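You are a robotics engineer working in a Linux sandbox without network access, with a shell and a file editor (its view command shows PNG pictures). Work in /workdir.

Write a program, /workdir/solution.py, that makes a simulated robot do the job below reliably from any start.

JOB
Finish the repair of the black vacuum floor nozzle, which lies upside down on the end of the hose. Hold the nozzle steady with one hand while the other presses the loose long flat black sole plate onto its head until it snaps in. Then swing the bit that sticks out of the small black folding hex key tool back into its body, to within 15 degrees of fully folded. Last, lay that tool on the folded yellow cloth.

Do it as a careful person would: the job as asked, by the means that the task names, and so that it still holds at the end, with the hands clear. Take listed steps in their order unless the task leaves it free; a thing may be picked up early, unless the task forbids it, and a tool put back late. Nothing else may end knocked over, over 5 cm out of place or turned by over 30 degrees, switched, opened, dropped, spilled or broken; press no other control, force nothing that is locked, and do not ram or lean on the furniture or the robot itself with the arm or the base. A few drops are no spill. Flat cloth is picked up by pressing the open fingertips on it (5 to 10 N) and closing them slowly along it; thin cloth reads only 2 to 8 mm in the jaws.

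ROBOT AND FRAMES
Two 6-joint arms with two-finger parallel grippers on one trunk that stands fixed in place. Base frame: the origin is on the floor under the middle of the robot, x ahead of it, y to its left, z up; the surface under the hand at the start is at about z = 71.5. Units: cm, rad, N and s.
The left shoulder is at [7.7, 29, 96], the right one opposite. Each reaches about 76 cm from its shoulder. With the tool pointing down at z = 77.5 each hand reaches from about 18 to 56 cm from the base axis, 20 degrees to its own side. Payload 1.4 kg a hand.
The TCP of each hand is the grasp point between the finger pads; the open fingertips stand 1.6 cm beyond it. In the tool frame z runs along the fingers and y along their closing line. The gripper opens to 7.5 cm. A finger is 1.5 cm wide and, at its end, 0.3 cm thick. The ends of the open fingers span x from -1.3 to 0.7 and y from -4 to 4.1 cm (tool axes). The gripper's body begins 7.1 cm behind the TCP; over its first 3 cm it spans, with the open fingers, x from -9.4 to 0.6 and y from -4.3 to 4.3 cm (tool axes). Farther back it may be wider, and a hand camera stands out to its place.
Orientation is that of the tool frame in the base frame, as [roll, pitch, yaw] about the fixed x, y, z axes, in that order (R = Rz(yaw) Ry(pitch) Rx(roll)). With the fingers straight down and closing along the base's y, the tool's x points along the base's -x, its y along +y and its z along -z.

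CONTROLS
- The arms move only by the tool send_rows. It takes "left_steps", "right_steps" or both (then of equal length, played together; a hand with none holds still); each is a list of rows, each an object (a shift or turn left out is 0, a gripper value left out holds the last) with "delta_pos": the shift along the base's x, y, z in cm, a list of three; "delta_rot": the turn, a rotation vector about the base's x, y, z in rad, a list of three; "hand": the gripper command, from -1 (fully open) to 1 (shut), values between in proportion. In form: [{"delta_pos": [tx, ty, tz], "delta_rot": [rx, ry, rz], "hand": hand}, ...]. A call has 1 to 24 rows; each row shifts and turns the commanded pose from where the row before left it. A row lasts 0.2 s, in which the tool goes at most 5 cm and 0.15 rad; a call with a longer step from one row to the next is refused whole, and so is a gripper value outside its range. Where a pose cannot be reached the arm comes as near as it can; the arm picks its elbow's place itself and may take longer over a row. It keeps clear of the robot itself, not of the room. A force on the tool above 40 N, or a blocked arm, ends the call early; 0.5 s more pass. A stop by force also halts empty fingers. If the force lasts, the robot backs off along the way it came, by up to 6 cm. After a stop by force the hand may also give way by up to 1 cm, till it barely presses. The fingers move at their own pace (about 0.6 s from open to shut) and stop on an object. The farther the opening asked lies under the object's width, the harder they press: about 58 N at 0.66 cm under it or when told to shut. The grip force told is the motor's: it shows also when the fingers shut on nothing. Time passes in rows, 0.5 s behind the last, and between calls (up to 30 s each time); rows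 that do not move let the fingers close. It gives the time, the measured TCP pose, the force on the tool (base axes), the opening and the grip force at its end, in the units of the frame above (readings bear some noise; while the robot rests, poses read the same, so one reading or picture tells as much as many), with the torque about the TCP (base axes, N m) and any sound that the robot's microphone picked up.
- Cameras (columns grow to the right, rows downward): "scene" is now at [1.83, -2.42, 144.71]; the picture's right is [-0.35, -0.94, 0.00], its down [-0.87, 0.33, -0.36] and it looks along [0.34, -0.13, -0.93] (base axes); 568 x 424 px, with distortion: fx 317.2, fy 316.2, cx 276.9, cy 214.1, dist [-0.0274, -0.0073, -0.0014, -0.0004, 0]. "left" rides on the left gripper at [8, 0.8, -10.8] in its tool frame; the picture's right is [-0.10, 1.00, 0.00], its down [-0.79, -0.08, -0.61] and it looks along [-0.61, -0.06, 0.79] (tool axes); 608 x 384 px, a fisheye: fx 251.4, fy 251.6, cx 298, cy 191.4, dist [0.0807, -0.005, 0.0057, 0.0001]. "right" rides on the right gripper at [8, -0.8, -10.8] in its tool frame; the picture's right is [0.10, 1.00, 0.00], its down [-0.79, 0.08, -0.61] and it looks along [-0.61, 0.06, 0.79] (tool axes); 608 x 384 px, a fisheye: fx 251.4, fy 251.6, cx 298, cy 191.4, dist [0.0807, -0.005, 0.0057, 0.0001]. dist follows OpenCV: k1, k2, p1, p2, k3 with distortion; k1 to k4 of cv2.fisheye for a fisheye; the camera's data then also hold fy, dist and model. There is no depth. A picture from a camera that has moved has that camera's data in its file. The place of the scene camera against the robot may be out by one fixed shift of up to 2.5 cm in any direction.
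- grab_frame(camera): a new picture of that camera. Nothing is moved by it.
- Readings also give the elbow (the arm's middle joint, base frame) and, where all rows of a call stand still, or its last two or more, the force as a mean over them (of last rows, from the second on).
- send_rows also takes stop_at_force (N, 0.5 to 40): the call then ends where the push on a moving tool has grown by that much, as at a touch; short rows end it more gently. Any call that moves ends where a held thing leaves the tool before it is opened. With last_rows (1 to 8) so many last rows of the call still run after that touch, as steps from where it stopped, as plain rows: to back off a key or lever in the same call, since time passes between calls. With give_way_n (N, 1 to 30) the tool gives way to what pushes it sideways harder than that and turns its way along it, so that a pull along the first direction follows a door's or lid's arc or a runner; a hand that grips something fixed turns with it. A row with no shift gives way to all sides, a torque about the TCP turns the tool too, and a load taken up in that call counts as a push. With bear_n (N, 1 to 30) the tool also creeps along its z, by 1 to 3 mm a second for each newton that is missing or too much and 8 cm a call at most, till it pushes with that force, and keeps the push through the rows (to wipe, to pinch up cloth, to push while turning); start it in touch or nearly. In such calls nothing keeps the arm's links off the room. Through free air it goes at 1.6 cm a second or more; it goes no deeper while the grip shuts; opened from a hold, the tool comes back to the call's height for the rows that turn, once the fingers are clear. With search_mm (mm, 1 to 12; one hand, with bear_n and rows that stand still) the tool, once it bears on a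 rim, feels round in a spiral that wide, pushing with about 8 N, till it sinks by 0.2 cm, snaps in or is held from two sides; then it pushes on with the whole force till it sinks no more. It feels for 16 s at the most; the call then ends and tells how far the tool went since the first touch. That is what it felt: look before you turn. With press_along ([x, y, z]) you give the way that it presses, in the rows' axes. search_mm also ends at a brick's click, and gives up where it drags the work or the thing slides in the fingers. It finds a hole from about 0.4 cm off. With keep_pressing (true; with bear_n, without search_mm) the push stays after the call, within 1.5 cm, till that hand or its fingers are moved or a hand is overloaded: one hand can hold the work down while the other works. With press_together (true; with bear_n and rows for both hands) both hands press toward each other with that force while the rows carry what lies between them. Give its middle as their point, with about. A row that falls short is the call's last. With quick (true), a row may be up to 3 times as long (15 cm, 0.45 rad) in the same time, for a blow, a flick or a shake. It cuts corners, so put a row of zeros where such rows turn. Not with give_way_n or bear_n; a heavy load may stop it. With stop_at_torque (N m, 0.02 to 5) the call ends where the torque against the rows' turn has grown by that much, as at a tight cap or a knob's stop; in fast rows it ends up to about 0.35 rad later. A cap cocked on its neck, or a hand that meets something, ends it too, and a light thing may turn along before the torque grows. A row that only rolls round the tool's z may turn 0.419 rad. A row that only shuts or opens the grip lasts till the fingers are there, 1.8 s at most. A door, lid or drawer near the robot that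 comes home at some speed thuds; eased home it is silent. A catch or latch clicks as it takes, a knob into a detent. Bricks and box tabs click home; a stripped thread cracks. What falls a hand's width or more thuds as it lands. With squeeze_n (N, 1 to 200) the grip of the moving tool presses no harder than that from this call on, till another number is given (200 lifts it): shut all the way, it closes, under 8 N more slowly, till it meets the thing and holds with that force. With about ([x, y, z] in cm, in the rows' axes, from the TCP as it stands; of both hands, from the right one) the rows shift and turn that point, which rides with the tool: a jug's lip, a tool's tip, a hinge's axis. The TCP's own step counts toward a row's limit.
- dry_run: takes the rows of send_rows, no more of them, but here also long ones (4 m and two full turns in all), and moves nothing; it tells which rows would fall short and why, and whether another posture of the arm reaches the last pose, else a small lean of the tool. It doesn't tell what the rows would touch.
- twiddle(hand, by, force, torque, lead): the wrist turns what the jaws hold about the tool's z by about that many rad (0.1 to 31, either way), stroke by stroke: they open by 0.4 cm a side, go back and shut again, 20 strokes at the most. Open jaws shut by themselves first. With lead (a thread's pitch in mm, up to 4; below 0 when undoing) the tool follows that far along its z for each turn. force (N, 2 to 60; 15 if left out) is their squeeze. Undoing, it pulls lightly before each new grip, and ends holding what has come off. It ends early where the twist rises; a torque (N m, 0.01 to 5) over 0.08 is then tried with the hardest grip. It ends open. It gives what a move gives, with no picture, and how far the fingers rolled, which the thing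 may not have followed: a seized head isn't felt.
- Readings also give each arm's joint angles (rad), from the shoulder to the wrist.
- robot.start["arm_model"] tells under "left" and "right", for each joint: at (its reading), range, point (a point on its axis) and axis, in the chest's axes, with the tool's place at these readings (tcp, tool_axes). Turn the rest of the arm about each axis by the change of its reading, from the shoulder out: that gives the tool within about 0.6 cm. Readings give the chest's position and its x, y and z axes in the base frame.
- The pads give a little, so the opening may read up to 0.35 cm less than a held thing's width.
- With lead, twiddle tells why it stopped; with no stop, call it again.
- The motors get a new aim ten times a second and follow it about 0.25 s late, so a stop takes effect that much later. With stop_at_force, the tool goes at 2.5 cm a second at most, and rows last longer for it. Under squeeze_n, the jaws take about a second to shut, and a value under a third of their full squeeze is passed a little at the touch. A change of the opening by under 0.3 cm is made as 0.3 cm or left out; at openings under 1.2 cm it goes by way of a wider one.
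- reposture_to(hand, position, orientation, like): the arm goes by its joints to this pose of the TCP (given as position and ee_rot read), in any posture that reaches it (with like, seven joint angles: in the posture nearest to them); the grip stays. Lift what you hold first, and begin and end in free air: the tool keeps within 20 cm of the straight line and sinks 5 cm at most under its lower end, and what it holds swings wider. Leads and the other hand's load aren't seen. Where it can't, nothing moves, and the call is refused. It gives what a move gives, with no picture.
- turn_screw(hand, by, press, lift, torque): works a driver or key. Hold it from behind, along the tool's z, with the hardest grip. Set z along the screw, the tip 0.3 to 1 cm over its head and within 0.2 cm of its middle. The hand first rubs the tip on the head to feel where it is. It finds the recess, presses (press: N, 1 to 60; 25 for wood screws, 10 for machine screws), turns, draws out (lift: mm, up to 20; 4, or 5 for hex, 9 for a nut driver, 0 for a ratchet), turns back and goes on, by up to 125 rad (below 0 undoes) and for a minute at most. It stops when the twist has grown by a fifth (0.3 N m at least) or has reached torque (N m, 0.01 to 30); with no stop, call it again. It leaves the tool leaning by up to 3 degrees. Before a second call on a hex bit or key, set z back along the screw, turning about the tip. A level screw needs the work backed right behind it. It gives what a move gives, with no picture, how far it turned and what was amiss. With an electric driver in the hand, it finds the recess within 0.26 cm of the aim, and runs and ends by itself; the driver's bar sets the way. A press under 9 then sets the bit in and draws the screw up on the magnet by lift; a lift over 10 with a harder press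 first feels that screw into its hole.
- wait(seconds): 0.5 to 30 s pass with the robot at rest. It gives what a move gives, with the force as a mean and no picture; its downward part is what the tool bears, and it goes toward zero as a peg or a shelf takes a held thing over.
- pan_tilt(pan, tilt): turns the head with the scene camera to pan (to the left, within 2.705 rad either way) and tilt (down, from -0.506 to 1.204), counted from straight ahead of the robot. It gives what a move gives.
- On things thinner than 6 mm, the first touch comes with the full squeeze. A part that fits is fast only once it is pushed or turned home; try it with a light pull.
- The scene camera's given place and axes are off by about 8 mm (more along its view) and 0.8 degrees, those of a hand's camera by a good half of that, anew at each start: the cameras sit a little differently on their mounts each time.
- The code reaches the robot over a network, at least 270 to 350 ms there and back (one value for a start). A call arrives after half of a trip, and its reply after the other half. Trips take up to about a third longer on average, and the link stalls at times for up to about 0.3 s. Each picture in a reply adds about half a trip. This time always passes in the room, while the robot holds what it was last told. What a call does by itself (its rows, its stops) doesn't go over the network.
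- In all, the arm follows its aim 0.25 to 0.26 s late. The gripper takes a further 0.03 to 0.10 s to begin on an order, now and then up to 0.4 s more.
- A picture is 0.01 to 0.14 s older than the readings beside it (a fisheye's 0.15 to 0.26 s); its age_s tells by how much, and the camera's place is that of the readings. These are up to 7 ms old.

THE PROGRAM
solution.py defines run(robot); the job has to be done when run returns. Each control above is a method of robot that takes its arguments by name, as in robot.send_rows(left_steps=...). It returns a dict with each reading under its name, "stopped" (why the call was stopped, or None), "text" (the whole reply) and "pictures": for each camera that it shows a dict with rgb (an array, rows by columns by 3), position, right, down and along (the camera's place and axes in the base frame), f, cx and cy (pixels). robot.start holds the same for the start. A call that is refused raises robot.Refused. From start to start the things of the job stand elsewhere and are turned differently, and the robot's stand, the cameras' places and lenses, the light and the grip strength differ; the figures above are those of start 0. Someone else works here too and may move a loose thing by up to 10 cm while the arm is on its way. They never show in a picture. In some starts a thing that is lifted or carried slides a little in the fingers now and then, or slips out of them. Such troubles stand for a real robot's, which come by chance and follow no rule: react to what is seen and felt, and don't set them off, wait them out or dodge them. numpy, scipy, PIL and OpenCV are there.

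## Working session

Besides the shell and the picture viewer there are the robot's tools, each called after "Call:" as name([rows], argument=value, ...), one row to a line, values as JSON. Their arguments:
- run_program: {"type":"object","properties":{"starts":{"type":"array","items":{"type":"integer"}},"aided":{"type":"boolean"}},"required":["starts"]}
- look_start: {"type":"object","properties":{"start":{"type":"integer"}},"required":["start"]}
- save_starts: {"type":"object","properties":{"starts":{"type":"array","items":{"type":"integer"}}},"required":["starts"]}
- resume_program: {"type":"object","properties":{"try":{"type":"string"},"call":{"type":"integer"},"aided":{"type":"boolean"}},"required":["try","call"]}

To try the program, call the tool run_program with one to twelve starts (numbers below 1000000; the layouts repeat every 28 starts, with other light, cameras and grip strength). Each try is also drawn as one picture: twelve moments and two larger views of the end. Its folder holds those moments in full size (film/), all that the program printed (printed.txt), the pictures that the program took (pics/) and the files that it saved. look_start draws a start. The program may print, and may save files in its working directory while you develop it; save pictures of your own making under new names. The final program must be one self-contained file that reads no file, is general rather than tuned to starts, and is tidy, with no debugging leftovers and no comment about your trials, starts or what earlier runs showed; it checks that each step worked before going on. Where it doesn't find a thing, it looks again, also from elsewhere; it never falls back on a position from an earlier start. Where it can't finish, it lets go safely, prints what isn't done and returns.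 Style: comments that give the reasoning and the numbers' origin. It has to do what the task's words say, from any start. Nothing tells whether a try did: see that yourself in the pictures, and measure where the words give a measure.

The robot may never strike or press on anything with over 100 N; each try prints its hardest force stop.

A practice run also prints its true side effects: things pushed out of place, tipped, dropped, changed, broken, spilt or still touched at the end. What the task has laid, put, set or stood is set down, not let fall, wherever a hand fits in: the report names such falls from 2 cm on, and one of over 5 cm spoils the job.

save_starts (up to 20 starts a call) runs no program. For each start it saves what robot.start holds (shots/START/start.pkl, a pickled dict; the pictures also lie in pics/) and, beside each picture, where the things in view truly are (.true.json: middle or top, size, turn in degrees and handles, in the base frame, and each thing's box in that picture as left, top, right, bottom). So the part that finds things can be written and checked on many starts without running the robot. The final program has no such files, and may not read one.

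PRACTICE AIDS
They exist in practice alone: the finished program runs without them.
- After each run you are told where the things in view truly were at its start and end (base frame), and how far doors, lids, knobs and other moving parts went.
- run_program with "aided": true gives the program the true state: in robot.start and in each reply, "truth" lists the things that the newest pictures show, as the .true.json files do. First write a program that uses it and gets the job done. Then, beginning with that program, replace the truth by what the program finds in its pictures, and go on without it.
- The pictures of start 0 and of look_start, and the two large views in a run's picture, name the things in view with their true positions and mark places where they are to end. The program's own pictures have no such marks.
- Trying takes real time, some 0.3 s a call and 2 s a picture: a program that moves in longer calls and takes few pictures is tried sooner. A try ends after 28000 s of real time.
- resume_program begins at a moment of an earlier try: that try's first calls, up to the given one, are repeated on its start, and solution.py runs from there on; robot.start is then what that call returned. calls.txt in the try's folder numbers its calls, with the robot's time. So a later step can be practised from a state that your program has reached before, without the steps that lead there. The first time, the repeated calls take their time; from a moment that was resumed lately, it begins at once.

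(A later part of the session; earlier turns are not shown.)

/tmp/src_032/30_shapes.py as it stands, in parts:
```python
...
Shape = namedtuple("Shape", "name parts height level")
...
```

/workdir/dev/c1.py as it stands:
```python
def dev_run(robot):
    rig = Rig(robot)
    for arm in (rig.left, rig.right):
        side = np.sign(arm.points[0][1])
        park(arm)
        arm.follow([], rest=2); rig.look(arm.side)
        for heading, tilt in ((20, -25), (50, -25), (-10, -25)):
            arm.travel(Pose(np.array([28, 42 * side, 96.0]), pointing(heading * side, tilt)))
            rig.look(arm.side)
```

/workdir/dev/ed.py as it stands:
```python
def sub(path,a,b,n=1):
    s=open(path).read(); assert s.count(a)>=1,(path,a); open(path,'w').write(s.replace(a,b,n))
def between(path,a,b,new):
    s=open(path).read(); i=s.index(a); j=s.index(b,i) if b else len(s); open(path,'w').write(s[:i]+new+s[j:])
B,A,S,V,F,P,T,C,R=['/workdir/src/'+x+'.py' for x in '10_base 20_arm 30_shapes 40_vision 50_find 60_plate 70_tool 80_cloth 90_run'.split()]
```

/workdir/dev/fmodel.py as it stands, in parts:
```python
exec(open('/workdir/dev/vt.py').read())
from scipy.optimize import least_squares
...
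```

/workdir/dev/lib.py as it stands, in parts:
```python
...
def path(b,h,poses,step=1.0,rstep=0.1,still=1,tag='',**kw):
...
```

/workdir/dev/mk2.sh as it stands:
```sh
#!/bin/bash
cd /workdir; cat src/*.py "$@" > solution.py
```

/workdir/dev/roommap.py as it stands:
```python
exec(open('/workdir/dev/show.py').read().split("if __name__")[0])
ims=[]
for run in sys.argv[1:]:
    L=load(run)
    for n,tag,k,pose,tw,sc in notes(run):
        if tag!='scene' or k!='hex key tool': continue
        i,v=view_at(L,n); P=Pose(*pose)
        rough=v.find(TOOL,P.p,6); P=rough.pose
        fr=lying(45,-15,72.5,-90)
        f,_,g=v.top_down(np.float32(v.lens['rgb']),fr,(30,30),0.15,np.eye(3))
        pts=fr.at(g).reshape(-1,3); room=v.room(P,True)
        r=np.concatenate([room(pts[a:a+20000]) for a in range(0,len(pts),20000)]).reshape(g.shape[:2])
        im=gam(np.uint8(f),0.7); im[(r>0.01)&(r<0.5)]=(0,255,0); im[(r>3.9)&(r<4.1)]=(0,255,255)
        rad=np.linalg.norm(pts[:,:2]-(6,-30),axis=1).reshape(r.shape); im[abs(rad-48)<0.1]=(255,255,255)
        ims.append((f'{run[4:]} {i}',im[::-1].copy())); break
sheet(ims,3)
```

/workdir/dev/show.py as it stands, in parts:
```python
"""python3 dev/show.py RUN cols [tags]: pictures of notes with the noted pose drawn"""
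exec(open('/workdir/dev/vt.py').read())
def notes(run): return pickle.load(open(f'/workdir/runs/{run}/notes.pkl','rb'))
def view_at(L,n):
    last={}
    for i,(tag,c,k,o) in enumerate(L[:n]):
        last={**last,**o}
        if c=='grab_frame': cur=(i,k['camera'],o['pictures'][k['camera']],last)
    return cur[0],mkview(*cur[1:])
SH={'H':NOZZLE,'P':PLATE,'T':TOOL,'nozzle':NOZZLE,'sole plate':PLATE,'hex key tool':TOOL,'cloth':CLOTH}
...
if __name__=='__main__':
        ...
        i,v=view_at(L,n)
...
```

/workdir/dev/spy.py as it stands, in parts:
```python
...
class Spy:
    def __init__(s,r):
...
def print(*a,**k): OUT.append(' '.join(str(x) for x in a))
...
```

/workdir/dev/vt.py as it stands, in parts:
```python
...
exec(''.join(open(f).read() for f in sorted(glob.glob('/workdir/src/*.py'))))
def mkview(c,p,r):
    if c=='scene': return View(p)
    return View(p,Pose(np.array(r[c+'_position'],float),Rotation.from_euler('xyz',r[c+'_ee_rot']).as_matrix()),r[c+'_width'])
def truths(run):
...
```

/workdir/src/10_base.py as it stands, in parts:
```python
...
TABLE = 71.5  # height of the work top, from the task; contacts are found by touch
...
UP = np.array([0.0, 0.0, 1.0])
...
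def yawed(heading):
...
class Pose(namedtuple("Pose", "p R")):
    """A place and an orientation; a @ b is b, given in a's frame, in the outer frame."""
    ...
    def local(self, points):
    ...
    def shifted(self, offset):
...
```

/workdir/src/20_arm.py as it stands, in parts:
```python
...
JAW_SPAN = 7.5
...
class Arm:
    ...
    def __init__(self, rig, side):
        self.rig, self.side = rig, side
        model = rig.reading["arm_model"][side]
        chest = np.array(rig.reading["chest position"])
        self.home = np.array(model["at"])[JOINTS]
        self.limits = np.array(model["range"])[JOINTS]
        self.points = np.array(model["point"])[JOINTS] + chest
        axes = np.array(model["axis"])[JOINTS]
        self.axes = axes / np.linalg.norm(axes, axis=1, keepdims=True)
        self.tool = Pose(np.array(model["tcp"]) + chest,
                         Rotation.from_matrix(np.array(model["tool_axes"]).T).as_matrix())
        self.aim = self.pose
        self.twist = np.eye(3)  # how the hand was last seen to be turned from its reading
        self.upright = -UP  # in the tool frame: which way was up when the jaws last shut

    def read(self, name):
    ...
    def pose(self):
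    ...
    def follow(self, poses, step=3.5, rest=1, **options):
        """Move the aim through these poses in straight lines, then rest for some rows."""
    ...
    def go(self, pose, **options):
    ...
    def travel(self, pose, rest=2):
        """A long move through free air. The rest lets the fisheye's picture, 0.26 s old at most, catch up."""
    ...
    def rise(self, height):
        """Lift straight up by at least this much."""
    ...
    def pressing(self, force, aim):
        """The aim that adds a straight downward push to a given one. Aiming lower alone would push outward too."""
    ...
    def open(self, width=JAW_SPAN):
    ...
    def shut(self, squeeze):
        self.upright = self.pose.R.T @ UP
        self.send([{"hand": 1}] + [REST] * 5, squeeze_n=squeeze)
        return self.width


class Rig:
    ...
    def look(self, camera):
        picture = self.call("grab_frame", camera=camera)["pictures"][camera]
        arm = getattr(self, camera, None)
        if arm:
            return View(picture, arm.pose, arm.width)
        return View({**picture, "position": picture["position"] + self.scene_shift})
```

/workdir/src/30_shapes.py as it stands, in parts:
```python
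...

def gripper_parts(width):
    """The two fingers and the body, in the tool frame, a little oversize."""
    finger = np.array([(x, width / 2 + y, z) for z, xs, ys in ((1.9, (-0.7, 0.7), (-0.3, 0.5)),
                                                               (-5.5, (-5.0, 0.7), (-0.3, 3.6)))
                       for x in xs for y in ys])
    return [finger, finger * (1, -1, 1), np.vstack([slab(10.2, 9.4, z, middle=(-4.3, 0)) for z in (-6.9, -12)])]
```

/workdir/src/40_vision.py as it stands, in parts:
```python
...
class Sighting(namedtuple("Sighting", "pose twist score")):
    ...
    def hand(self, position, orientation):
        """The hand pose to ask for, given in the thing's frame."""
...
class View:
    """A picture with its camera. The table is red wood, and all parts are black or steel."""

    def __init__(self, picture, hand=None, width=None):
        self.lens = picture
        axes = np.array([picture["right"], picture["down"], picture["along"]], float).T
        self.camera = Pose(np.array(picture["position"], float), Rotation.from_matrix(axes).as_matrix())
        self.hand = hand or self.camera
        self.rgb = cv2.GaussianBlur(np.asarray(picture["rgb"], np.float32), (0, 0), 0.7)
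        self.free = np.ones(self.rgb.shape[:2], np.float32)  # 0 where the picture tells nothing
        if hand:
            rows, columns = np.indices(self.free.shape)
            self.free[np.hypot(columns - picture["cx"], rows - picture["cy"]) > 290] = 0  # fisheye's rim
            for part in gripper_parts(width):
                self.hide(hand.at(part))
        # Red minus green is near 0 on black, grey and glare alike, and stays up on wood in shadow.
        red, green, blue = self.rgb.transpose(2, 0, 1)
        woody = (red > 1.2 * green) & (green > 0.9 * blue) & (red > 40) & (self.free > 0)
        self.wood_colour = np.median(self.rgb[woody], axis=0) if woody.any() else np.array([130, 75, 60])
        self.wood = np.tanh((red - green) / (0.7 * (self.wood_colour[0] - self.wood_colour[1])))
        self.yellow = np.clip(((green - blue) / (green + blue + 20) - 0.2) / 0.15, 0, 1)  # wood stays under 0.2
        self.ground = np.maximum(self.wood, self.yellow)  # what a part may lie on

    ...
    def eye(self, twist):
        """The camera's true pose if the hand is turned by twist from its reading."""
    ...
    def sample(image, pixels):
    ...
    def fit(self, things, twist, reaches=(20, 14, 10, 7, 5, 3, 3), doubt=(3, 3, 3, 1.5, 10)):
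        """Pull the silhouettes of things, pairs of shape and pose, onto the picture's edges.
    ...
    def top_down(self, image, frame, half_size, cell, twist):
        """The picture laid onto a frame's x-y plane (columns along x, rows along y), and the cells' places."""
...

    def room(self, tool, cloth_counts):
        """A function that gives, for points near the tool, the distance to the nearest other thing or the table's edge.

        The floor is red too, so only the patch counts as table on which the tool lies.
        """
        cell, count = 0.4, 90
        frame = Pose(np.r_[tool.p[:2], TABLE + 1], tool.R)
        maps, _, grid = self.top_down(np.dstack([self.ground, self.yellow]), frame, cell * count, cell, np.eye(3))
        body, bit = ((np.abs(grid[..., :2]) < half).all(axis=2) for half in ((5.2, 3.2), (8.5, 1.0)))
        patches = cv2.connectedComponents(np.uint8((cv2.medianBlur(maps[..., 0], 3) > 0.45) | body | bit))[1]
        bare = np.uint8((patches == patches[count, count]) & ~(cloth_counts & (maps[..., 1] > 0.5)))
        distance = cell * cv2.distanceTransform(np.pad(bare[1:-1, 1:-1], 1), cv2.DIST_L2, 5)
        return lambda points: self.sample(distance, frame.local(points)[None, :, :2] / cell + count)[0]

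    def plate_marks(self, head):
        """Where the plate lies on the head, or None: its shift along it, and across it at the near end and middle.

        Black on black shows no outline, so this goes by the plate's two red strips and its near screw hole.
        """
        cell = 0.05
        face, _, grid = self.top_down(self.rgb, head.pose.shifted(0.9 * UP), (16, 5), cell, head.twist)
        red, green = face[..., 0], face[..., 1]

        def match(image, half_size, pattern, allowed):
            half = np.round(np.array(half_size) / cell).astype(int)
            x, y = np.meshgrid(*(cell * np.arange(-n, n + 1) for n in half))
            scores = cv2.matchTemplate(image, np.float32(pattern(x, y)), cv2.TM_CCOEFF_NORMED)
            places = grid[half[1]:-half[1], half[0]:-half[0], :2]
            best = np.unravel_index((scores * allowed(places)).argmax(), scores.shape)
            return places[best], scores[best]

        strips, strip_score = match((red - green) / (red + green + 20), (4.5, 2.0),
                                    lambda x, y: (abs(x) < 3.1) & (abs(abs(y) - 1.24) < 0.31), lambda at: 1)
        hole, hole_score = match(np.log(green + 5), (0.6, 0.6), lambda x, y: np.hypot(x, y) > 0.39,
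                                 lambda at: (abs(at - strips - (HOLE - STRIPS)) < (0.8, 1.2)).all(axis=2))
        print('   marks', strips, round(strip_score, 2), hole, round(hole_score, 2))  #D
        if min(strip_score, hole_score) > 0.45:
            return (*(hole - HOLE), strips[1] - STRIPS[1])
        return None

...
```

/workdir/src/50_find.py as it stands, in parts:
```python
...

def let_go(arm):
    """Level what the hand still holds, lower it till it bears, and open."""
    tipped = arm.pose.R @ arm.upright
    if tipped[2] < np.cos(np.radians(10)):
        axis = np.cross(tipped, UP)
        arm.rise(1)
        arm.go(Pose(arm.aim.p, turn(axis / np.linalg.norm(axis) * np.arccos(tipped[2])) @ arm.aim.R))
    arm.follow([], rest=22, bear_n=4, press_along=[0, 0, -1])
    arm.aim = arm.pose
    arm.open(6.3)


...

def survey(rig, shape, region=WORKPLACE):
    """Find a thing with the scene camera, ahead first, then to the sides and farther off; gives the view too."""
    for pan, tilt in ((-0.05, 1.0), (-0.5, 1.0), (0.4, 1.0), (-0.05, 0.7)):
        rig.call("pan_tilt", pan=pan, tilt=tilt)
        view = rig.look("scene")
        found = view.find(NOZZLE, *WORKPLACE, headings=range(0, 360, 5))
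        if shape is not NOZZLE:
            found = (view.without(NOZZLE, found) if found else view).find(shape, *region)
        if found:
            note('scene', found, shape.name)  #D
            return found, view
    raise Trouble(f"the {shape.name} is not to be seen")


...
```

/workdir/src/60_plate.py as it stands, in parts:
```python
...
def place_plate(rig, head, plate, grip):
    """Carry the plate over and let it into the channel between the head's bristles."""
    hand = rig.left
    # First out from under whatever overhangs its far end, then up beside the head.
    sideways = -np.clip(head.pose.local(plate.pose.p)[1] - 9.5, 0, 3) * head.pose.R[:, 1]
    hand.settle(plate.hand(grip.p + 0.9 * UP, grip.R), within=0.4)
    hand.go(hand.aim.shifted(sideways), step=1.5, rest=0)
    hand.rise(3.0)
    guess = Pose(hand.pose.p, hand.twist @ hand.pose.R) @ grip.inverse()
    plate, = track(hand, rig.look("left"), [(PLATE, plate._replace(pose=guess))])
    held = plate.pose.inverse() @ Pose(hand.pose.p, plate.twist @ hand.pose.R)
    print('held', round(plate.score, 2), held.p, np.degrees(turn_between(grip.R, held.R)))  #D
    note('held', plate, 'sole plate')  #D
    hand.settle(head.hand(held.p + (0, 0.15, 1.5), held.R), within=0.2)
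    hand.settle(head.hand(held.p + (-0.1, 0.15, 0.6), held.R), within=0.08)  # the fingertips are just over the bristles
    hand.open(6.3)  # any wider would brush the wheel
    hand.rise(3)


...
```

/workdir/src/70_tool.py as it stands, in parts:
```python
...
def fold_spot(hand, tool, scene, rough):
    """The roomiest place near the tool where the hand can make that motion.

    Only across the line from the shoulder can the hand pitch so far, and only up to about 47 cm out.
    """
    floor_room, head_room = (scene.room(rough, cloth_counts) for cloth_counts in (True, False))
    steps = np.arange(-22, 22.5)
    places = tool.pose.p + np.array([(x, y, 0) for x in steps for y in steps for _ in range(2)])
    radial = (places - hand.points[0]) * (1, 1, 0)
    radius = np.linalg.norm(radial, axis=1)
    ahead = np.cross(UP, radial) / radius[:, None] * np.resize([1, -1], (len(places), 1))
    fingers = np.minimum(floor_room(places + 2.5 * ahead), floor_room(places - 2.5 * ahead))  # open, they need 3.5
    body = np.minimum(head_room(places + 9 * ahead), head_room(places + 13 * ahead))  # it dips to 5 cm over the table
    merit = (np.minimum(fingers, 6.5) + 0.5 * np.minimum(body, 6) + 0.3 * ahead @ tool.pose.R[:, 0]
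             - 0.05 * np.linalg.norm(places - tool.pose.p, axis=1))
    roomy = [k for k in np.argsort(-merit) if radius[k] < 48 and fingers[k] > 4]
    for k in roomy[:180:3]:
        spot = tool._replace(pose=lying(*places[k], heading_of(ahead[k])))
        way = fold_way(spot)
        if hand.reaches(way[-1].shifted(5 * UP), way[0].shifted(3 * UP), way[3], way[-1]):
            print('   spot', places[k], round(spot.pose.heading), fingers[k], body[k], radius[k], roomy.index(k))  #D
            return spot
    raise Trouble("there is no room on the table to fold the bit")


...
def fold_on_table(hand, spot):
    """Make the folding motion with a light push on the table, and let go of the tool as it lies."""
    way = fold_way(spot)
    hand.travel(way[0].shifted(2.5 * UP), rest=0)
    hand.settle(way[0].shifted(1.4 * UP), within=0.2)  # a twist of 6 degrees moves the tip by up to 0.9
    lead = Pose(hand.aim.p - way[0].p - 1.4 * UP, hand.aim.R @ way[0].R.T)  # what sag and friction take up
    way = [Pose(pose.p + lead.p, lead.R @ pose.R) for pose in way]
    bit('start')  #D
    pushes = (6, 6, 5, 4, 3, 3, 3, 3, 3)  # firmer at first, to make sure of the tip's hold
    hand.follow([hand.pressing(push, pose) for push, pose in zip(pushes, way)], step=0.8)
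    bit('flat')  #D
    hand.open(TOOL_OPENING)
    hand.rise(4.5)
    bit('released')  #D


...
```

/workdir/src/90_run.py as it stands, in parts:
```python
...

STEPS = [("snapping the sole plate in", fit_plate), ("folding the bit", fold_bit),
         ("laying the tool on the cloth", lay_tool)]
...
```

```bash
cd /workdir; cat > /tmp/e.py <<'E'
exec(open('/workdir/dev/ed.py').read())
sub(A,'''        self.upright = -UP  # in the tool frame: which way was up when the jaws last shut
''','''        self.camera_shift = np.zeros(3)  # in the tool frame: where its camera truly sits against the given place
        self.haven = self.aim  # an aim at which what the jaws hold rests on the table
''')
sub(A,'''        self.upright = self.pose.R.T @ UP
''','''        self.haven = self.aim
''')
sub(A,'''        if arm:
            return View(picture, arm.pose, arm.width)
        return View({**picture, "position": picture["position"] + self.scene_shift})
''','''        if arm:
            return View(picture, arm.pose.R @ arm.camera_shift, arm.pose, arm.width)
        return View(picture, self.scene_shift)
''')
sub(V,"def __init__(self, picture, hand=None, width=None):","def __init__(self, picture, shift, hand=None, width=None):")
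sub(V,'''Pose(np.array(picture["position"], float), Rotation''','''Pose(picture["position"] + shift, Rotation''')
between(V,'    def room(self, tool, cloth_counts):','    def plate_marks','''    def room(self, tool, cloth_counts):
        """A function that gives, for points near the tool, the distance to the nearest other thing.

        The floor is red too, and the table's edge does not show from above. But the hose lies along that
        edge, so only such places count as are within 30 cm of the tool by a way that crosses nothing.
        """
        cell, count = 0.4, 100
        frame = Pose(np.r_[tool.p[:2], TABLE + 1], tool.R)
        maps, _, grid = self.top_down(np.dstack([self.ground, self.yellow]), frame, cell * count, cell, np.eye(3))
        within = np.uint8((np.abs(grid[..., :2]) < (5.2, 3.2)).all(axis=2))
        bare = within | (cv2.medianBlur(maps[..., 0], 5) > 0.45)  # the median takes out the thin bit
        for k in range(int(26 / cell)):  # crosses and squares in turn make a round spread
            within = cv2.dilate(within, cv2.getStructuringElement((cv2.MORPH_CROSS, cv2.MORPH_RECT)[k % 2], (3, 3))) & bare
        distance = cell * within * cv2.distanceTransform(bare & ~(cloth_counts & (maps[..., 1] > 0.5)), cv2.DIST_L2, 5)
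        return lambda points: self.sample(distance, frame.local(points)[None, :, :2] / cell + count)[0]

''')
sub(S,'''

def gripper_parts''','''
# The fully open fingers in the tool frame, as far as their outline shows: the pad, and the wedge behind it.
FINGER = np.array([(x, JAW_SPAN / 2 + y, z) for z, back, front, thick in (
    (1.6, -0.1, 0.4, 0.05), (0.3, -1.46, 0.4, 0.43), (-4.5, -4.43, 0.63, 2.09))
    for x, y in ((back, 0), (front, 0), (front, thick))])
FINGERS = Shape("fingers", [part * (1, side, 1) for side in (1, -1) for part in (FINGER[:6], FINGER[3:])], 0.0, 0.0)


def gripper_parts''')
between(F,'def let_go(arm):','    side = np.sign','''def put_back(arm):
    """Set what the hand still holds down where it was taken, and let go."""
    if np.linalg.norm((arm.pose.p - arm.haven.p)[:2]) > 2:
        arm.rise(TABLE + 7 - arm.pose.p[2])
        arm.travel(Pose(np.r_[arm.haven.p[:2], TABLE + 7], arm.haven.R), rest=0)
    arm.go(arm.haven, step=1)
    arm.open(6.3)


def park(arm):
    """Let go safely, and take the hand out to its own side, clear of the table and the scene camera's view."""
    if 1 < arm.width < 5.8 and arm.read("grasp_force") > 10:
        put_back(arm)
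''')
sub(F,'''def survey(''','''def calibrate(arm):
    """A hand's camera may sit a centimetre off its given place; where the fingers show in its picture tells how.

    The hand turns between pictures, so that each stretch of their outline has something red behind it once.
    """
    arm.open()
    start, backdrop = arm.aim, 0
    for heading in -np.sign(start.p[1]) * np.array([0, 30, 60]):
        arm.go(Pose(start.p, yawed(heading) @ start.R), rest=2)
        view = arm.rig.look(arm.side)
        view.ground = backdrop = np.maximum(backdrop, view.ground)
    view.free[:] = 1
    fingers, = view.fit([(FINGERS, view.hand)], np.eye(3), doubt=(0.3, 0.3, 0.3, 1, 0.1))
    print('camera', arm.side, round(fingers.score, 2), -view.hand.local(fingers.pose.p))  #D
    if fingers.score > 0.35:  # 0.6 at best, as the rest of the outline lies inside the gripper's
        arm.camera_shift -= view.hand.local(fingers.pose.p)
    arm.go(start)


def survey(''')
sub(P,'''    hand.go(hand.aim.shifted(sideways), step=1.5, rest=0)
''','''    hand.go(hand.aim.shifted(sideways), step=1.5, rest=0)
    hand.haven = hand.haven.shifted(sideways)
''')
sub(T,'''    hand.follow([hand.pressing(push, pose) for push, pose in zip(pushes, way)], step=0.8)
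''','''    hand.go(hand.pressing(pushes[0], way[0]), step=0.8)
    print('   tip', hand.pose.p - way[0].p + lead.p, hand.read('force'), hand.aim.p - way[0].p)  #D
    hand.follow([hand.pressing(push, pose) for push, pose in zip(pushes, way)], step=0.8)
''')
sub(T,"radius[k] < 48","radius[k] < 47")
sub(R,'''STEPS = [(''','''def get_ready(rig):
    for arm in (rig.left, rig.right):
        calibrate(arm)


STEPS = [("checking the hands' cameras", get_ready), (''')
sub('/workdir/dev/vt.py',"return View(p)","return View(p,np.zeros(3))")
sub('/workdir/dev/vt.py',"    return View(p,Pose(np.array(r[c+'_position'],float),Rotation.from_euler('xyz',r[c+'_ee_rot']).as_matrix()),r[c+'_width'])",
"    h=Pose(np.array(r[c+'_position'],float),Rotation.from_euler('xyz',r[c+'_ee_rot']).as_matrix())\n    return View(p,h.R@CS.get(c,np.zeros(3)),h,r[c+'_width'])")
sub('/workdir/dev/vt.py',"def mkview","""CS={}; _load=load
def load(run):
    import re,os
    CS.clear(); f=f'/workdir/runs/{run}/out.txt'
    for m in re.finditer(r'camera (\\w+) (\\S+) \\[(.*?)\\]',open(f).read() if os.path.exists(f) else ''): CS[m[1]]=np.array(m[3].split(),float)
    return _load(run)
def mkview""")
E
python3 /tmp/e.py; python3 dev/roommap.py 033_start6 033_start9 033_start16 032_start2 032_start0 032_start23;  dev/mk2.sh dev/spy.py
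```

```text
(no output)
```

View /workdir/view/a.png

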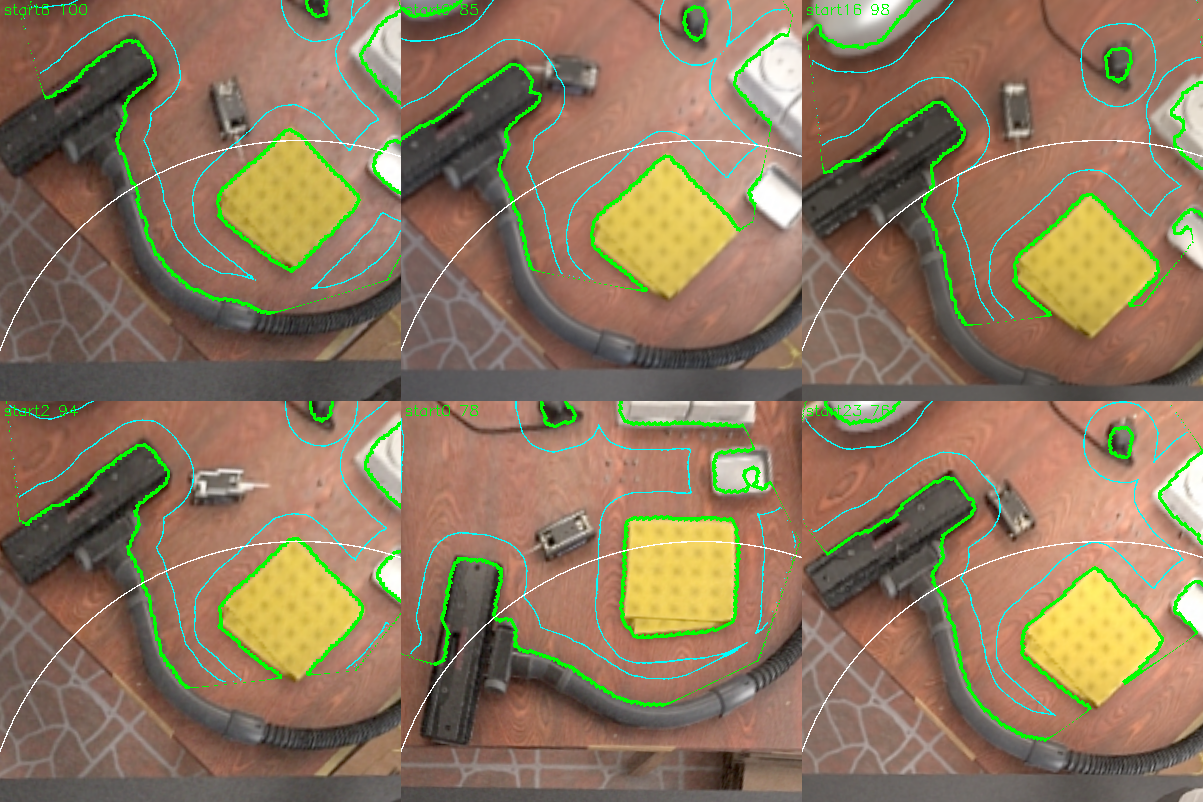

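```bash
cd /workdir; sed -i 's/fingers\[k\] > 4\]/fingers[k] > 3.5]/' src/70_tool.py; dev/mk2.sh dev/spy.py
```

```text
(no output)
```

Call:
run_program(starts=[6,8,12,4,7,17], aided=true)

```text
start 6: the program ran to its end; ended at 323 s after 212 calls; force stops 0; side effects: none; picture: runs/035_start6/film.png
truly, at the start (base frame, cm): vacuum floor nozzle middle [48.8, -1.5, 73.5], turned 105.0 degrees; nozzle head middle [57.2, 2.9, 72.8], turned to 0.0 degrees (shut -14.0, open 14.0); fold-out cross-head bit middle [51.7, -20.1, 72.5], turned to 178.0 degrees (shut 0.0, open 180.0); folding hex key tool middle [56.8, -18.8, 72.6], turned 106.0 degrees; folded cleaning cloth middle [43.1, -27.6, 72.5], turned -135.0 degrees; vacuum hose handle middle [34.3, -13.0, 73.4], turned 105.0 degrees; plastic chip middle [18.7, -26.2, 71.6], turned -165.0 degrees; far nozzle wheel middle [54.9, -4.0, 74.4], turned to 0.0 degrees (shut 0.0, open 360.0); steel parts dish middle [47.7, -44.2, 72.3], turned -131.0 degrees; near nozzle wheel middle [49.9, 3.4, 74.4], turned to 0.0 degrees (shut 0.0, open 360.0)
truly, at the end (base frame, cm): vacuum floor nozzle middle [48.6, -0.7, 73.5], turned 104.0 degrees; nozzle head middle [57.1, 3.6, 72.8], turned to -0.0 degrees (shut -14.0, open 14.0); folding hex key tool middle [43.2, -27.9, 74.6], turned -83.0 degrees; folded cleaning cloth middle [43.2, -28.1, 72.5], turned -134.0 degrees; six millimetre hex key middle [41.2, -28.8, 74.7], turned to 0.1 degrees (shut 0.0, open 180.0); five millimetre hex key middle [41.1, -27.9, 74.7], turned to 0.1 degrees (shut 0.0, open 180.0); four millimetre hex key middle [41.0, -27.2, 74.7], turned to 0.1 degrees (shut 0.0, open 180.0); steel parts dish middle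 [47.7, -44.2, 72.3], turned -131.0 degrees; vacuum hose handle middle [34.3, -12.3, 73.4], turned 106.0 degrees
truly, parts that move: nozzle head turns from -14 (shut) to 14 (open) degrees: 0 at the start, 0 to 0 on the way, -0 at the end; fold-out cross-head bit turns from 0 (shut) to 180 (open) degrees: 178 at the start, 12.9 to 180 on the way, 12.9 at the end; far nozzle wheel turns from 0 (shut) to 360 (open) degrees: 0 at the start, 0 to 0 on the way, 0 at the end; near nozzle wheel turns from 0 (shut) to 360 (open) degrees: 0 at the start, 0 to 0 on the way, 0 at the end; fan speed knob turns from 0 (shut) to 100 (open) degrees: 0 at the start, 0 to 0 on the way, 0 at the end; three millimetre hex key turns from 0 (shut) to 180 (open) degrees: 0 at the start, 0 to 0.1 on the way, 0.1 at the end; six millimetre hex key turns from 0 (shut) to 180 (open) degrees: 0 at the start, 0 to 0.1 on the way, 0.1 at the end; five millimetre hex key turns from 0 (shut) to 180 (open) degrees: 0 at the start, 0 to 0.1 on the way, 0.1 at the end
Done: the sole plate is snapped in, and the folded tool lies on the cloth.

start 8: the program ran to its end; ended at 282 s after 176 calls; force stops 0; side effects: none; picture: runs/035_start8/film.png
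truly, at the start (base frame, cm): vacuum floor nozzle middle [35.5, -1.5, 73.5], turned 150.0 degrees; nozzle head middle [38.4, 7.6, 72.8], turned to 0.0 degrees (shut -14.0, open 14.0); folding hex key tool middle [51.6, -6.8, 72.6], turned 0.0 degrees; folded cleaning cloth middle [50.0, -24.0, 72.5], turned -90.0 degrees; near nozzle wheel middle [32.9, 2.7, 74.4], turned to 0.0 degrees (shut 0.0, open 360.0); vacuum hose handle middle [33.4, -19.9, 73.4], turned 150.0 degrees; far nozzle wheel middle [41.7, 1.0, 74.4], turned to 0.0 degrees (shut 0.0, open 360.0); nozzle sole plate middle [39.0, 20.1, 72.0], turned -90.0 degrees; six millimetre hex key middle [52.2, -8.9, 72.7], turned to 0.0 degrees (shut 0.0, open 180.0); hand vacuum dust cup middle [50.4, 25.8, 76.8], turned -95.0 degrees; hand vacuum switch middle [58.9, 25.0, 86.4], turned to -11.0 degrees (shut -11.0, open 11.0); clear-handled screwdriver middle [46.8, 31.1, 72.0], turned -99.0 degrees; fan speed knob middle [53.0, 39.4, 97.5], turned to 0.0 degrees (shut 0.0, open 100.0); silver hand vacuum middle [66.7, 24.3, 79.7], turned -95.0 degrees; fan front grille middle [54.5, 45.2, 87.0], turned -91.0 degrees; black-handled paint brush middle [46.0, 43.7, 72.1], turned -89.0 degrees
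truly, at the end (base frame, cm): vacuum floor nozzle middle [35.5, -1.6, 73.5], turned 151.0 degrees; nozzle head middle [38.3, 7.6, 72.8], turned to -0.0 degrees (shut -14.0, open 14.0); fold-out cross-head bit middle [51.6, -23.7, 74.3], turned to 13.0 degrees (shut 0.0, open 180.0); folding hex key tool middle [50.2, -23.6, 74.6], turned -88.0 degrees; folded cleaning cloth middle [50.0, -24.1, 72.5], turned -90.0 degrees; fan speed knob middle [53.0, 39.4, 97.5], turned to 0.0 degrees (shut 0.0, open 100.0); fan front grille middle [54.5, 45.2, 87.0], turned -91.0 degrees; black dusting brush attachment middle [43.2, 49.9, 73.4], turned -86.0 degrees; clear-handled screwdriver middle [46.8, 31.1, 72.0], turned -99.0 degrees; black-handled paint brush middle [46.0, 43.7, 72.1], turned -89.0 degrees; vacuum hose handle middle [33.5, -19.9, 73.4], turned 150.0 degrees; fan rotor middle [58.7, 45.2, 87.0], turned to -0.0 degrees (shut 0.0, open 360.0); six millimetre hex key middle [48.1, -24.3, 74.7], turned to 0.1 degrees (shut 0.0, open 180.0); five millimetre hex key middle [48.1, -23.4, 74.7], turned to 0.1 degrees (shut 0.0, open 180.0); yellow desk fan middle [60.2, 45.1, 86.2], turned -91.0 degrees; hand vacuum dust cup middle [50.4, 25.8, 76.8], turned -95.0 degrees
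truly, parts that move: nozzle head turns from -14 (shut) to 14 (open) degrees: 0 at the start, -0.1 to 0 on the way, -0 at the end; near nozzle wheel turns from 0 (shut) to 360 (open) degrees: 0 at the start, 0 to 0 on the way, 0 at the end; far nozzle wheel turns from 0 (shut) to 360 (open) degrees: 0 at the start, 0 to 0 on the way, 0 at the end; six millimetre hex key turns from 0 (shut) to 180 (open) degrees: 0 at the start, 0 to 0.1 on the way, 0.1 at the end; hand vacuum switch turns from -11 (shut) to 11 (open) degrees: -11 at the start, -11 to -11 on the way, -11 at the end; fan speed knob turns from 0 (shut) to 100 (open) degrees: 0 at the start, 0 to 0 on the way, 0 at the end; fan rotor turns from 0 (shut) to 360 (open) degrees: -0 at the start, -0 to -0 on the way, -0 at the end; fold-out cross-head bit turns from 0 (shut) to 180 (open) degrees: 178 at the start, 12.9 to 180 on the way, 13 at the end
Done: the sole plate is snapped in, and the folded tool lies on the cloth.

start 12: the program ran to its end; ended at 393 s after 262 calls; force stops 0; side effects: none; picture: runs/035_start12/film.png
truly, at the start (base frame, cm): vacuum floor nozzle middle [48.8, -1.5, 73.5], turned 105.0 degrees; nozzle head middle [57.2, 2.9, 72.8], turned to 0.0 degrees (shut -14.0, open 14.0); folding hex key tool middle [59.4, -23.6, 72.6], turned 164.0 degrees; folded cleaning cloth middle [43.1, -27.6, 72.5], turned -135.0 degrees; vacuum hose handle middle [34.3, -13.0, 73.4], turned 105.0 degrees; steel parts dish middle [47.7, -44.2, 72.3], turned -131.0 degrees; six millimetre hex key middle [59.4, -21.5, 72.7], turned to 0.0 degrees (shut 0.0, open 180.0); five millimetre hex key middle [60.3, -21.7, 72.7], turned to 0.0 degrees (shut 0.0, open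 180.0); far nozzle wheel middle [54.9, -4.0, 74.4], turned to 0.0 degrees (shut 0.0, open 360.0)
truly, at the end (base frame, cm): vacuum floor nozzle middle [48.7, -1.1, 73.5], turned 105.0 degrees; nozzle head middle [57.1, 3.4, 72.8], turned to -0.0 degrees (shut -14.0, open 14.0); folding hex key tool middle [42.2, -28.1, 74.6], turned -82.0 degrees; folded cleaning cloth middle [43.1, -27.6, 72.5], turned -135.0 degrees; six millimetre hex key middle [40.2, -29.0, 74.7], turned to 0.2 degrees (shut 0.0, open 180.0); five millimetre hex key middle [40.1, -28.1, 74.7], turned to 0.2 degrees (shut 0.0, open 180.0); four millimetre hex key middle [40.0, -27.4, 74.7], turned to 0.2 degrees (shut 0.0, open 180.0); steel parts dish middle [47.7, -44.2, 72.3], turned -131.0 degrees; vacuum hose handle middle [34.3, -12.7, 73.4], turned 106.0 degrees; plastic chip middle [33.0, -4.8, 71.6], turned -165.0 degrees
truly, parts that move: nozzle head turns from -14 (shut) to 14 (open) degrees: 0 at the start, 0 to 0 on the way, -0 at the end; six millimetre hex key turns from 0 (shut) to 180 (open) degrees: 0 at the start, 0 to 0.2 on the way, 0.2 at the end; five millimetre hex key turns from 0 (shut) to 180 (open) degrees: 0 at the start, 0 to 0.2 on the way, 0.2 at the end; far nozzle wheel turns from 0 (shut) to 360 (open) degrees: 0 at the start, 0 to 0 on the way, 0 at the end; fold-out cross-head bit turns from 0 (shut) to 180 (open) degrees: 178 at the start, 10.8 to 180 on the way, 10.9 at the end; near nozzle wheel turns from 0 (shut) to 360 (open) degrees: 0 at the start, 0 to 0 on the way, 0 at the end; hand vacuum switch turns from -11 (shut) to 11 (open) degrees: -11 at the start, -11 to -11 on the way, -11 at the end; four millimetre hex key turns from 0 (shut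) to 180 (open) degrees: 0 at the start, 0 to 0.2 on the way, 0.2 at the end
Done: the sole plate is snapped in, and the folded tool lies on the cloth.

start 4: the program ran to its end; ended at 323 s after 207 calls; force stops 0; side effects: none; picture: runs/035_start4/film.png
truly, at the start (base frame, cm): vacuum floor nozzle middle [45.2, 2.1, 73.5], turned 105.0 degrees; nozzle head middle [53.7, 6.5, 72.8], turned to 0.0 degrees (shut -14.0, open 14.0); fold-out cross-head bit middle [49.9, -14.4, 72.5], turned to 178.0 degrees (shut 0.0, open 180.0); folding hex key tool middle [54.3, -17.4, 72.6], turned 58.0 degrees; folded cleaning cloth middle [39.6, -24.0, 72.5], turned -135.0 degrees; near nozzle wheel middle [46.4, 6.9, 74.4], turned to 0.0 degrees (shut 0.0, open 360.0); vacuum hose handle middle [30.8, -9.4, 73.4], turned 105.0 degrees; steel parts dish middle [44.2, -40.7, 72.3], turned -131.0 degrees; far nozzle wheel middle [51.4, -0.5, 74.4], turned to 0.0 degrees (shut 0.0, open 360.0); plastic chip middle [15.2, -22.7, 71.6], turned -165.0 degrees; six millimetre hex key middle [56.4, -18.0, 72.7], turned to 0.0 degrees (shut 0.0, open 180.0); nozzle sole plate middle [63.0, 14.9, 72.0], turned -135.0 degrees; black hand vacuum plug middle [71.1, -28.6, 73.4], turned 110.0 degrees
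truly, at the end (base frame, cm): vacuum floor nozzle middle [45.1, 2.6, 73.5], turned 105.0 degrees; nozzle head middle [53.5, 7.0, 72.8], turned to -0.0 degrees (shut -14.0, open 14.0); folding hex key tool middle [38.3, -24.4, 74.6], turned -77.0 degrees; folded cleaning cloth middle [39.5, -24.0, 72.5], turned -135.0 degrees; six millimetre hex key middle [36.4, -25.4, 74.7], turned to 0.1 degrees (shut 0.0, open 180.0); five millimetre hex key middle [36.2, -24.5, 74.7], turned to 0.1 degrees (shut 0.0, open 180.0); steel parts dish middle [44.2, -40.7, 72.3], turned -131.0 degrees; four millimetre hex key middle [36.1, -23.9, 74.7], turned to 0.1 degrees (shut 0.0, open 180.0); vacuum hose handle middle [30.7, -9.1, 73.4], turned 106.0 degrees; near nozzle wheel middle [46.2, 7.4, 74.4], turned to 0.0 degrees (shut 0.0, open 360.0)
truly, parts that move: nozzle head turns from -14 (shut) to 14 (open) degrees: 0 at the start, 0 to 0 on the way, -0 at the end; fold-out cross-head bit turns from 0 (shut) to 180 (open) degrees: 178 at the start, 12.5 to 180 on the way, 12.6 at the end; near nozzle wheel turns from 0 (shut) to 360 (open) degrees: 0 at the start, 0 to 0 on the way, 0 at the end; far nozzle wheel turns from 0 (shut) to 360 (open) degrees: 0 at the start, 0 to 0 on the way, 0 at the end; six millimetre hex key turns from 0 (shut) to 180 (open) degrees: 0 at the start, 0 to 0.1 on the way, 0.1 at the end; two millimetre hex key turns from 0 (shut) to 180 (open) degrees: 0 at the start, 0 to 0.1 on the way, 0.1 at the end; three millimetre hex key turns from 0 (shut) to 180 (open) degrees: 0 at the start, 0 to 0.1 on the way, 0.1 at the end; fan speed knob turns from 0 (shut) to 100 (open) degrees: 0 at the start, 0 to 0 on the way, 0 at the end
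Done: the sole plate is snapped in, and the folded tool lies on the cloth.

start 7: the program ran to its end; ended at 315 s after 200 calls; force stops 0; side effects: none; picture: runs/035_start7/film.png
truly, at the start (base frame, cm): vacuum floor nozzle middle [45.2, 2.1, 73.5], turned 105.0 degrees; nozzle head middle [53.7, 6.5, 72.8], turned to 0.0 degrees (shut -14.0, open 14.0); fold-out cross-head bit middle [58.9, -9.7, 72.5], turned to 178.0 degrees (shut 0.0, open 180.0); folding hex key tool middle [54.7, -12.9, 72.6], turned -51.0 degrees; folded cleaning cloth middle [39.6, -24.0, 72.5], turned -135.0 degrees; vacuum hose handle middle [30.8, -9.4, 73.4], turned 105.0 degrees; six millimetre hex key middle [53.4, -14.7, 72.7], turned to 0.0 degrees (shut 0.0, open 180.0); plastic chip middle [15.2, -22.7, 71.6], turned -165.0 degrees; steel parts dish middle [44.2, -40.7, 72.3], turned -131.0 degrees; far nozzle wheel middle [51.4, -0.5, 74.4], turned to 0.0 degrees (shut 0.0, open 360.0); near nozzle wheel middle [46.4, 6.9, 74.4], turned to 0.0 degrees (shut 0.0, open 360.0); black hand vacuum plug middle [71.1, -28.6, 73.4], turned 110.0 degrees
truly, at the end (base frame, cm): vacuum floor nozzle middle [45.3, 2.1, 73.5], turned 105.0 degrees; nozzle head middle [53.8, 6.5, 72.8], turned to -0.0 degrees (shut -14.0, open 14.0); fold-out cross-head bit middle [40.3, -24.2, 74.3], turned to 11.8 degrees (shut 0.0, open 180.0); folding hex key tool middle [38.9, -24.2, 74.6], turned -82.0 degrees; folded cleaning cloth middle [39.6, -24.2, 72.5], turned -135.0 degrees; six millimetre hex key middle [36.9, -25.1, 74.7], turned to 0.1 degrees (shut 0.0, open 180.0); five millimetre hex key middle [36.8, -24.2, 74.7], turned to 0.1 degrees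 (shut 0.0, open 180.0); steel parts dish middle [44.2, -40.7, 72.3], turned -131.0 degrees; four millimetre hex key middle [36.7, -23.6, 74.7], turned to 0.1 degrees (shut 0.0, open 180.0); vacuum hose handle middle [30.9, -9.4, 73.4], turned 105.0 degrees
truly, parts that move: nozzle head turns from -14 (shut) to 14 (open) degrees: 0 at the start, 0 to 0 on the way, -0 at the end; fold-out cross-head bit turns from 0 (shut) to 180 (open) degrees: 178 at the start, 11.8 to 180 on the way, 11.8 at the end; six millimetre hex key turns from 0 (shut) to 180 (open) degrees: 0 at the start, 0 to 0.1 on the way, 0.1 at the end; far nozzle wheel turns from 0 (shut) to 360 (open) degrees: 0 at the start, 0 to 0 on the way, -0 at the end; near nozzle wheel turns from 0 (shut) to 360 (open) degrees: 0 at the start, 0 to 0 on the way, -0 at the end; five millimetre hex key turns from 0 (shut) to 180 (open) degrees: 0 at the start, 0 to 0.1 on the way, 0.1 at the end; four millimetre hex key turns from 0 (shut) to 180 (open) degrees: 0 at the start, 0 to 0.1 on the way, 0.1 at the end; three millimetre hex key turns from 0 (shut) to 180 (open) degrees: 0 at the start, 0 to 0.1 on the way, 0.1 at the end
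Done: the sole plate is snapped in, and the folded tool lies on the cloth.

start 17: the program ran to its end; ended at 257 s after 167 calls; force stops 0; side effects: none; picture: runs/035_start17/film.png
truly, at the start (base frame, cm): vacuum floor nozzle middle [48.8, -1.5, 73.5], turned 105.0 degrees; nozzle head middle [57.2, 2.9, 72.8], turned to 0.0 degrees (shut -14.0, open 14.0); fold-out cross-head bit middle [51.0, -18.8, 72.5], turned to 178.0 degrees (shut 0.0, open 180.0); folding hex key tool middle [55.8, -21.0, 72.6], turned 67.0 degrees; folded cleaning cloth middle [43.1, -27.6, 72.5], turned -135.0 degrees; vacuum hose handle middle [34.3, -13.0, 73.4], turned 105.0 degrees; plastic chip middle [18.7, -26.2, 71.6], turned -165.0 degrees; steel parts dish middle [47.7, -44.2, 72.3], turned -131.0 degrees; near nozzle wheel middle [49.9, 3.4, 74.4], turned to 0.0 degrees (shut 0.0, open 360.0); far nozzle wheel middle [54.9, -4.0, 74.4], turned to 0.0 degrees (shut 0.0, open 360.0)
truly, at the end (base frame, cm): vacuum floor nozzle middle [48.8, -1.4, 73.5], turned 105.0 degrees; nozzle head middle [57.3, 3.0, 72.8], turned to -0.0 degrees (shut -14.0, open 14.0); fold-out cross-head bit middle [51.0, -18.8, 72.5], turned to 178.0 degrees (shut 0.0, open 180.0); folding hex key tool middle [55.8, -21.0, 72.6], turned 67.0 degrees; folded cleaning cloth middle [43.1, -27.6, 72.5], turned -135.0 degrees; steel parts dish middle [47.7, -44.2, 72.3], turned -131.0 degrees; vacuum hose handle middle [34.4, -12.9, 73.4], turned 105.0 degrees; plastic chip middle [33.0, -4.8, 71.6], turned -165.0 degrees
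truly, parts that move: nozzle head turns from -14 (shut) to 14 (open) degrees: 0 at the start, -0.1 to 0 on the way, -0 at the end; fold-out cross-head bit turns from 0 (shut) to 180 (open) degrees: 178 at the start, 178 to 178 on the way, 178 at the end; near nozzle wheel turns from 0 (shut) to 360 (open) degrees: 0 at the start, 0 to 0 on the way, 0 at the end; far nozzle wheel turns from 0 (shut) to 360 (open) degrees: 0 at the start, 0 to 0 on the way, 0 at the end; two millimetre hex key turns from 0 (shut) to 180 (open) degrees: 0 at the start, 0 to 0 on the way, 0 at the end; three millimetre hex key turns from 0 (shut) to 180 (open) degrees: 0 at the start, 0 to 0 on the way, 0 at the end; four millimetre hex key turns from 0 (shut) to 180 (open) degrees: 0 at the start, 0 to 0 on the way, 0 at the end; five millimetre hex key turns from 0 (shut) to 180 (open) degrees: 0 at the start, 0 to 0 on the way, 0 at the end
snapping the sole plate in: stopped in row 14 (left hand): the arm was blocked; the commanded pose is now the measured one
folding the bit: the right hand does not see the hex key tool near [ 26. -18.  72.]
folding the bit: the right hand does not see the hex key tool near [ 26. -18.  72.]
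folding the bit: the right hand does not see the hex key tool near [ 26. -18.  72.]
folding the bit: the right hand does not see the hex key tool near [ 26. -18.  72.]
folding the bit: the right hand does not see the hex key tool near [ 26. -18.  72.]
folding the bit: the right hand does not see the hex key tool near [ 26. -18.  72.]
folding the bit: the right hand does not see the hex key tool near [ 26. -18.  72.]
folding the bit: the right hand does not see the hex key tool near [ 26. -18.  72.]
folding the bit: the right hand does not see the hex key tool near [ 26. -18.  72.]
Not done: folding the bit, laying the tool on the cloth.
```

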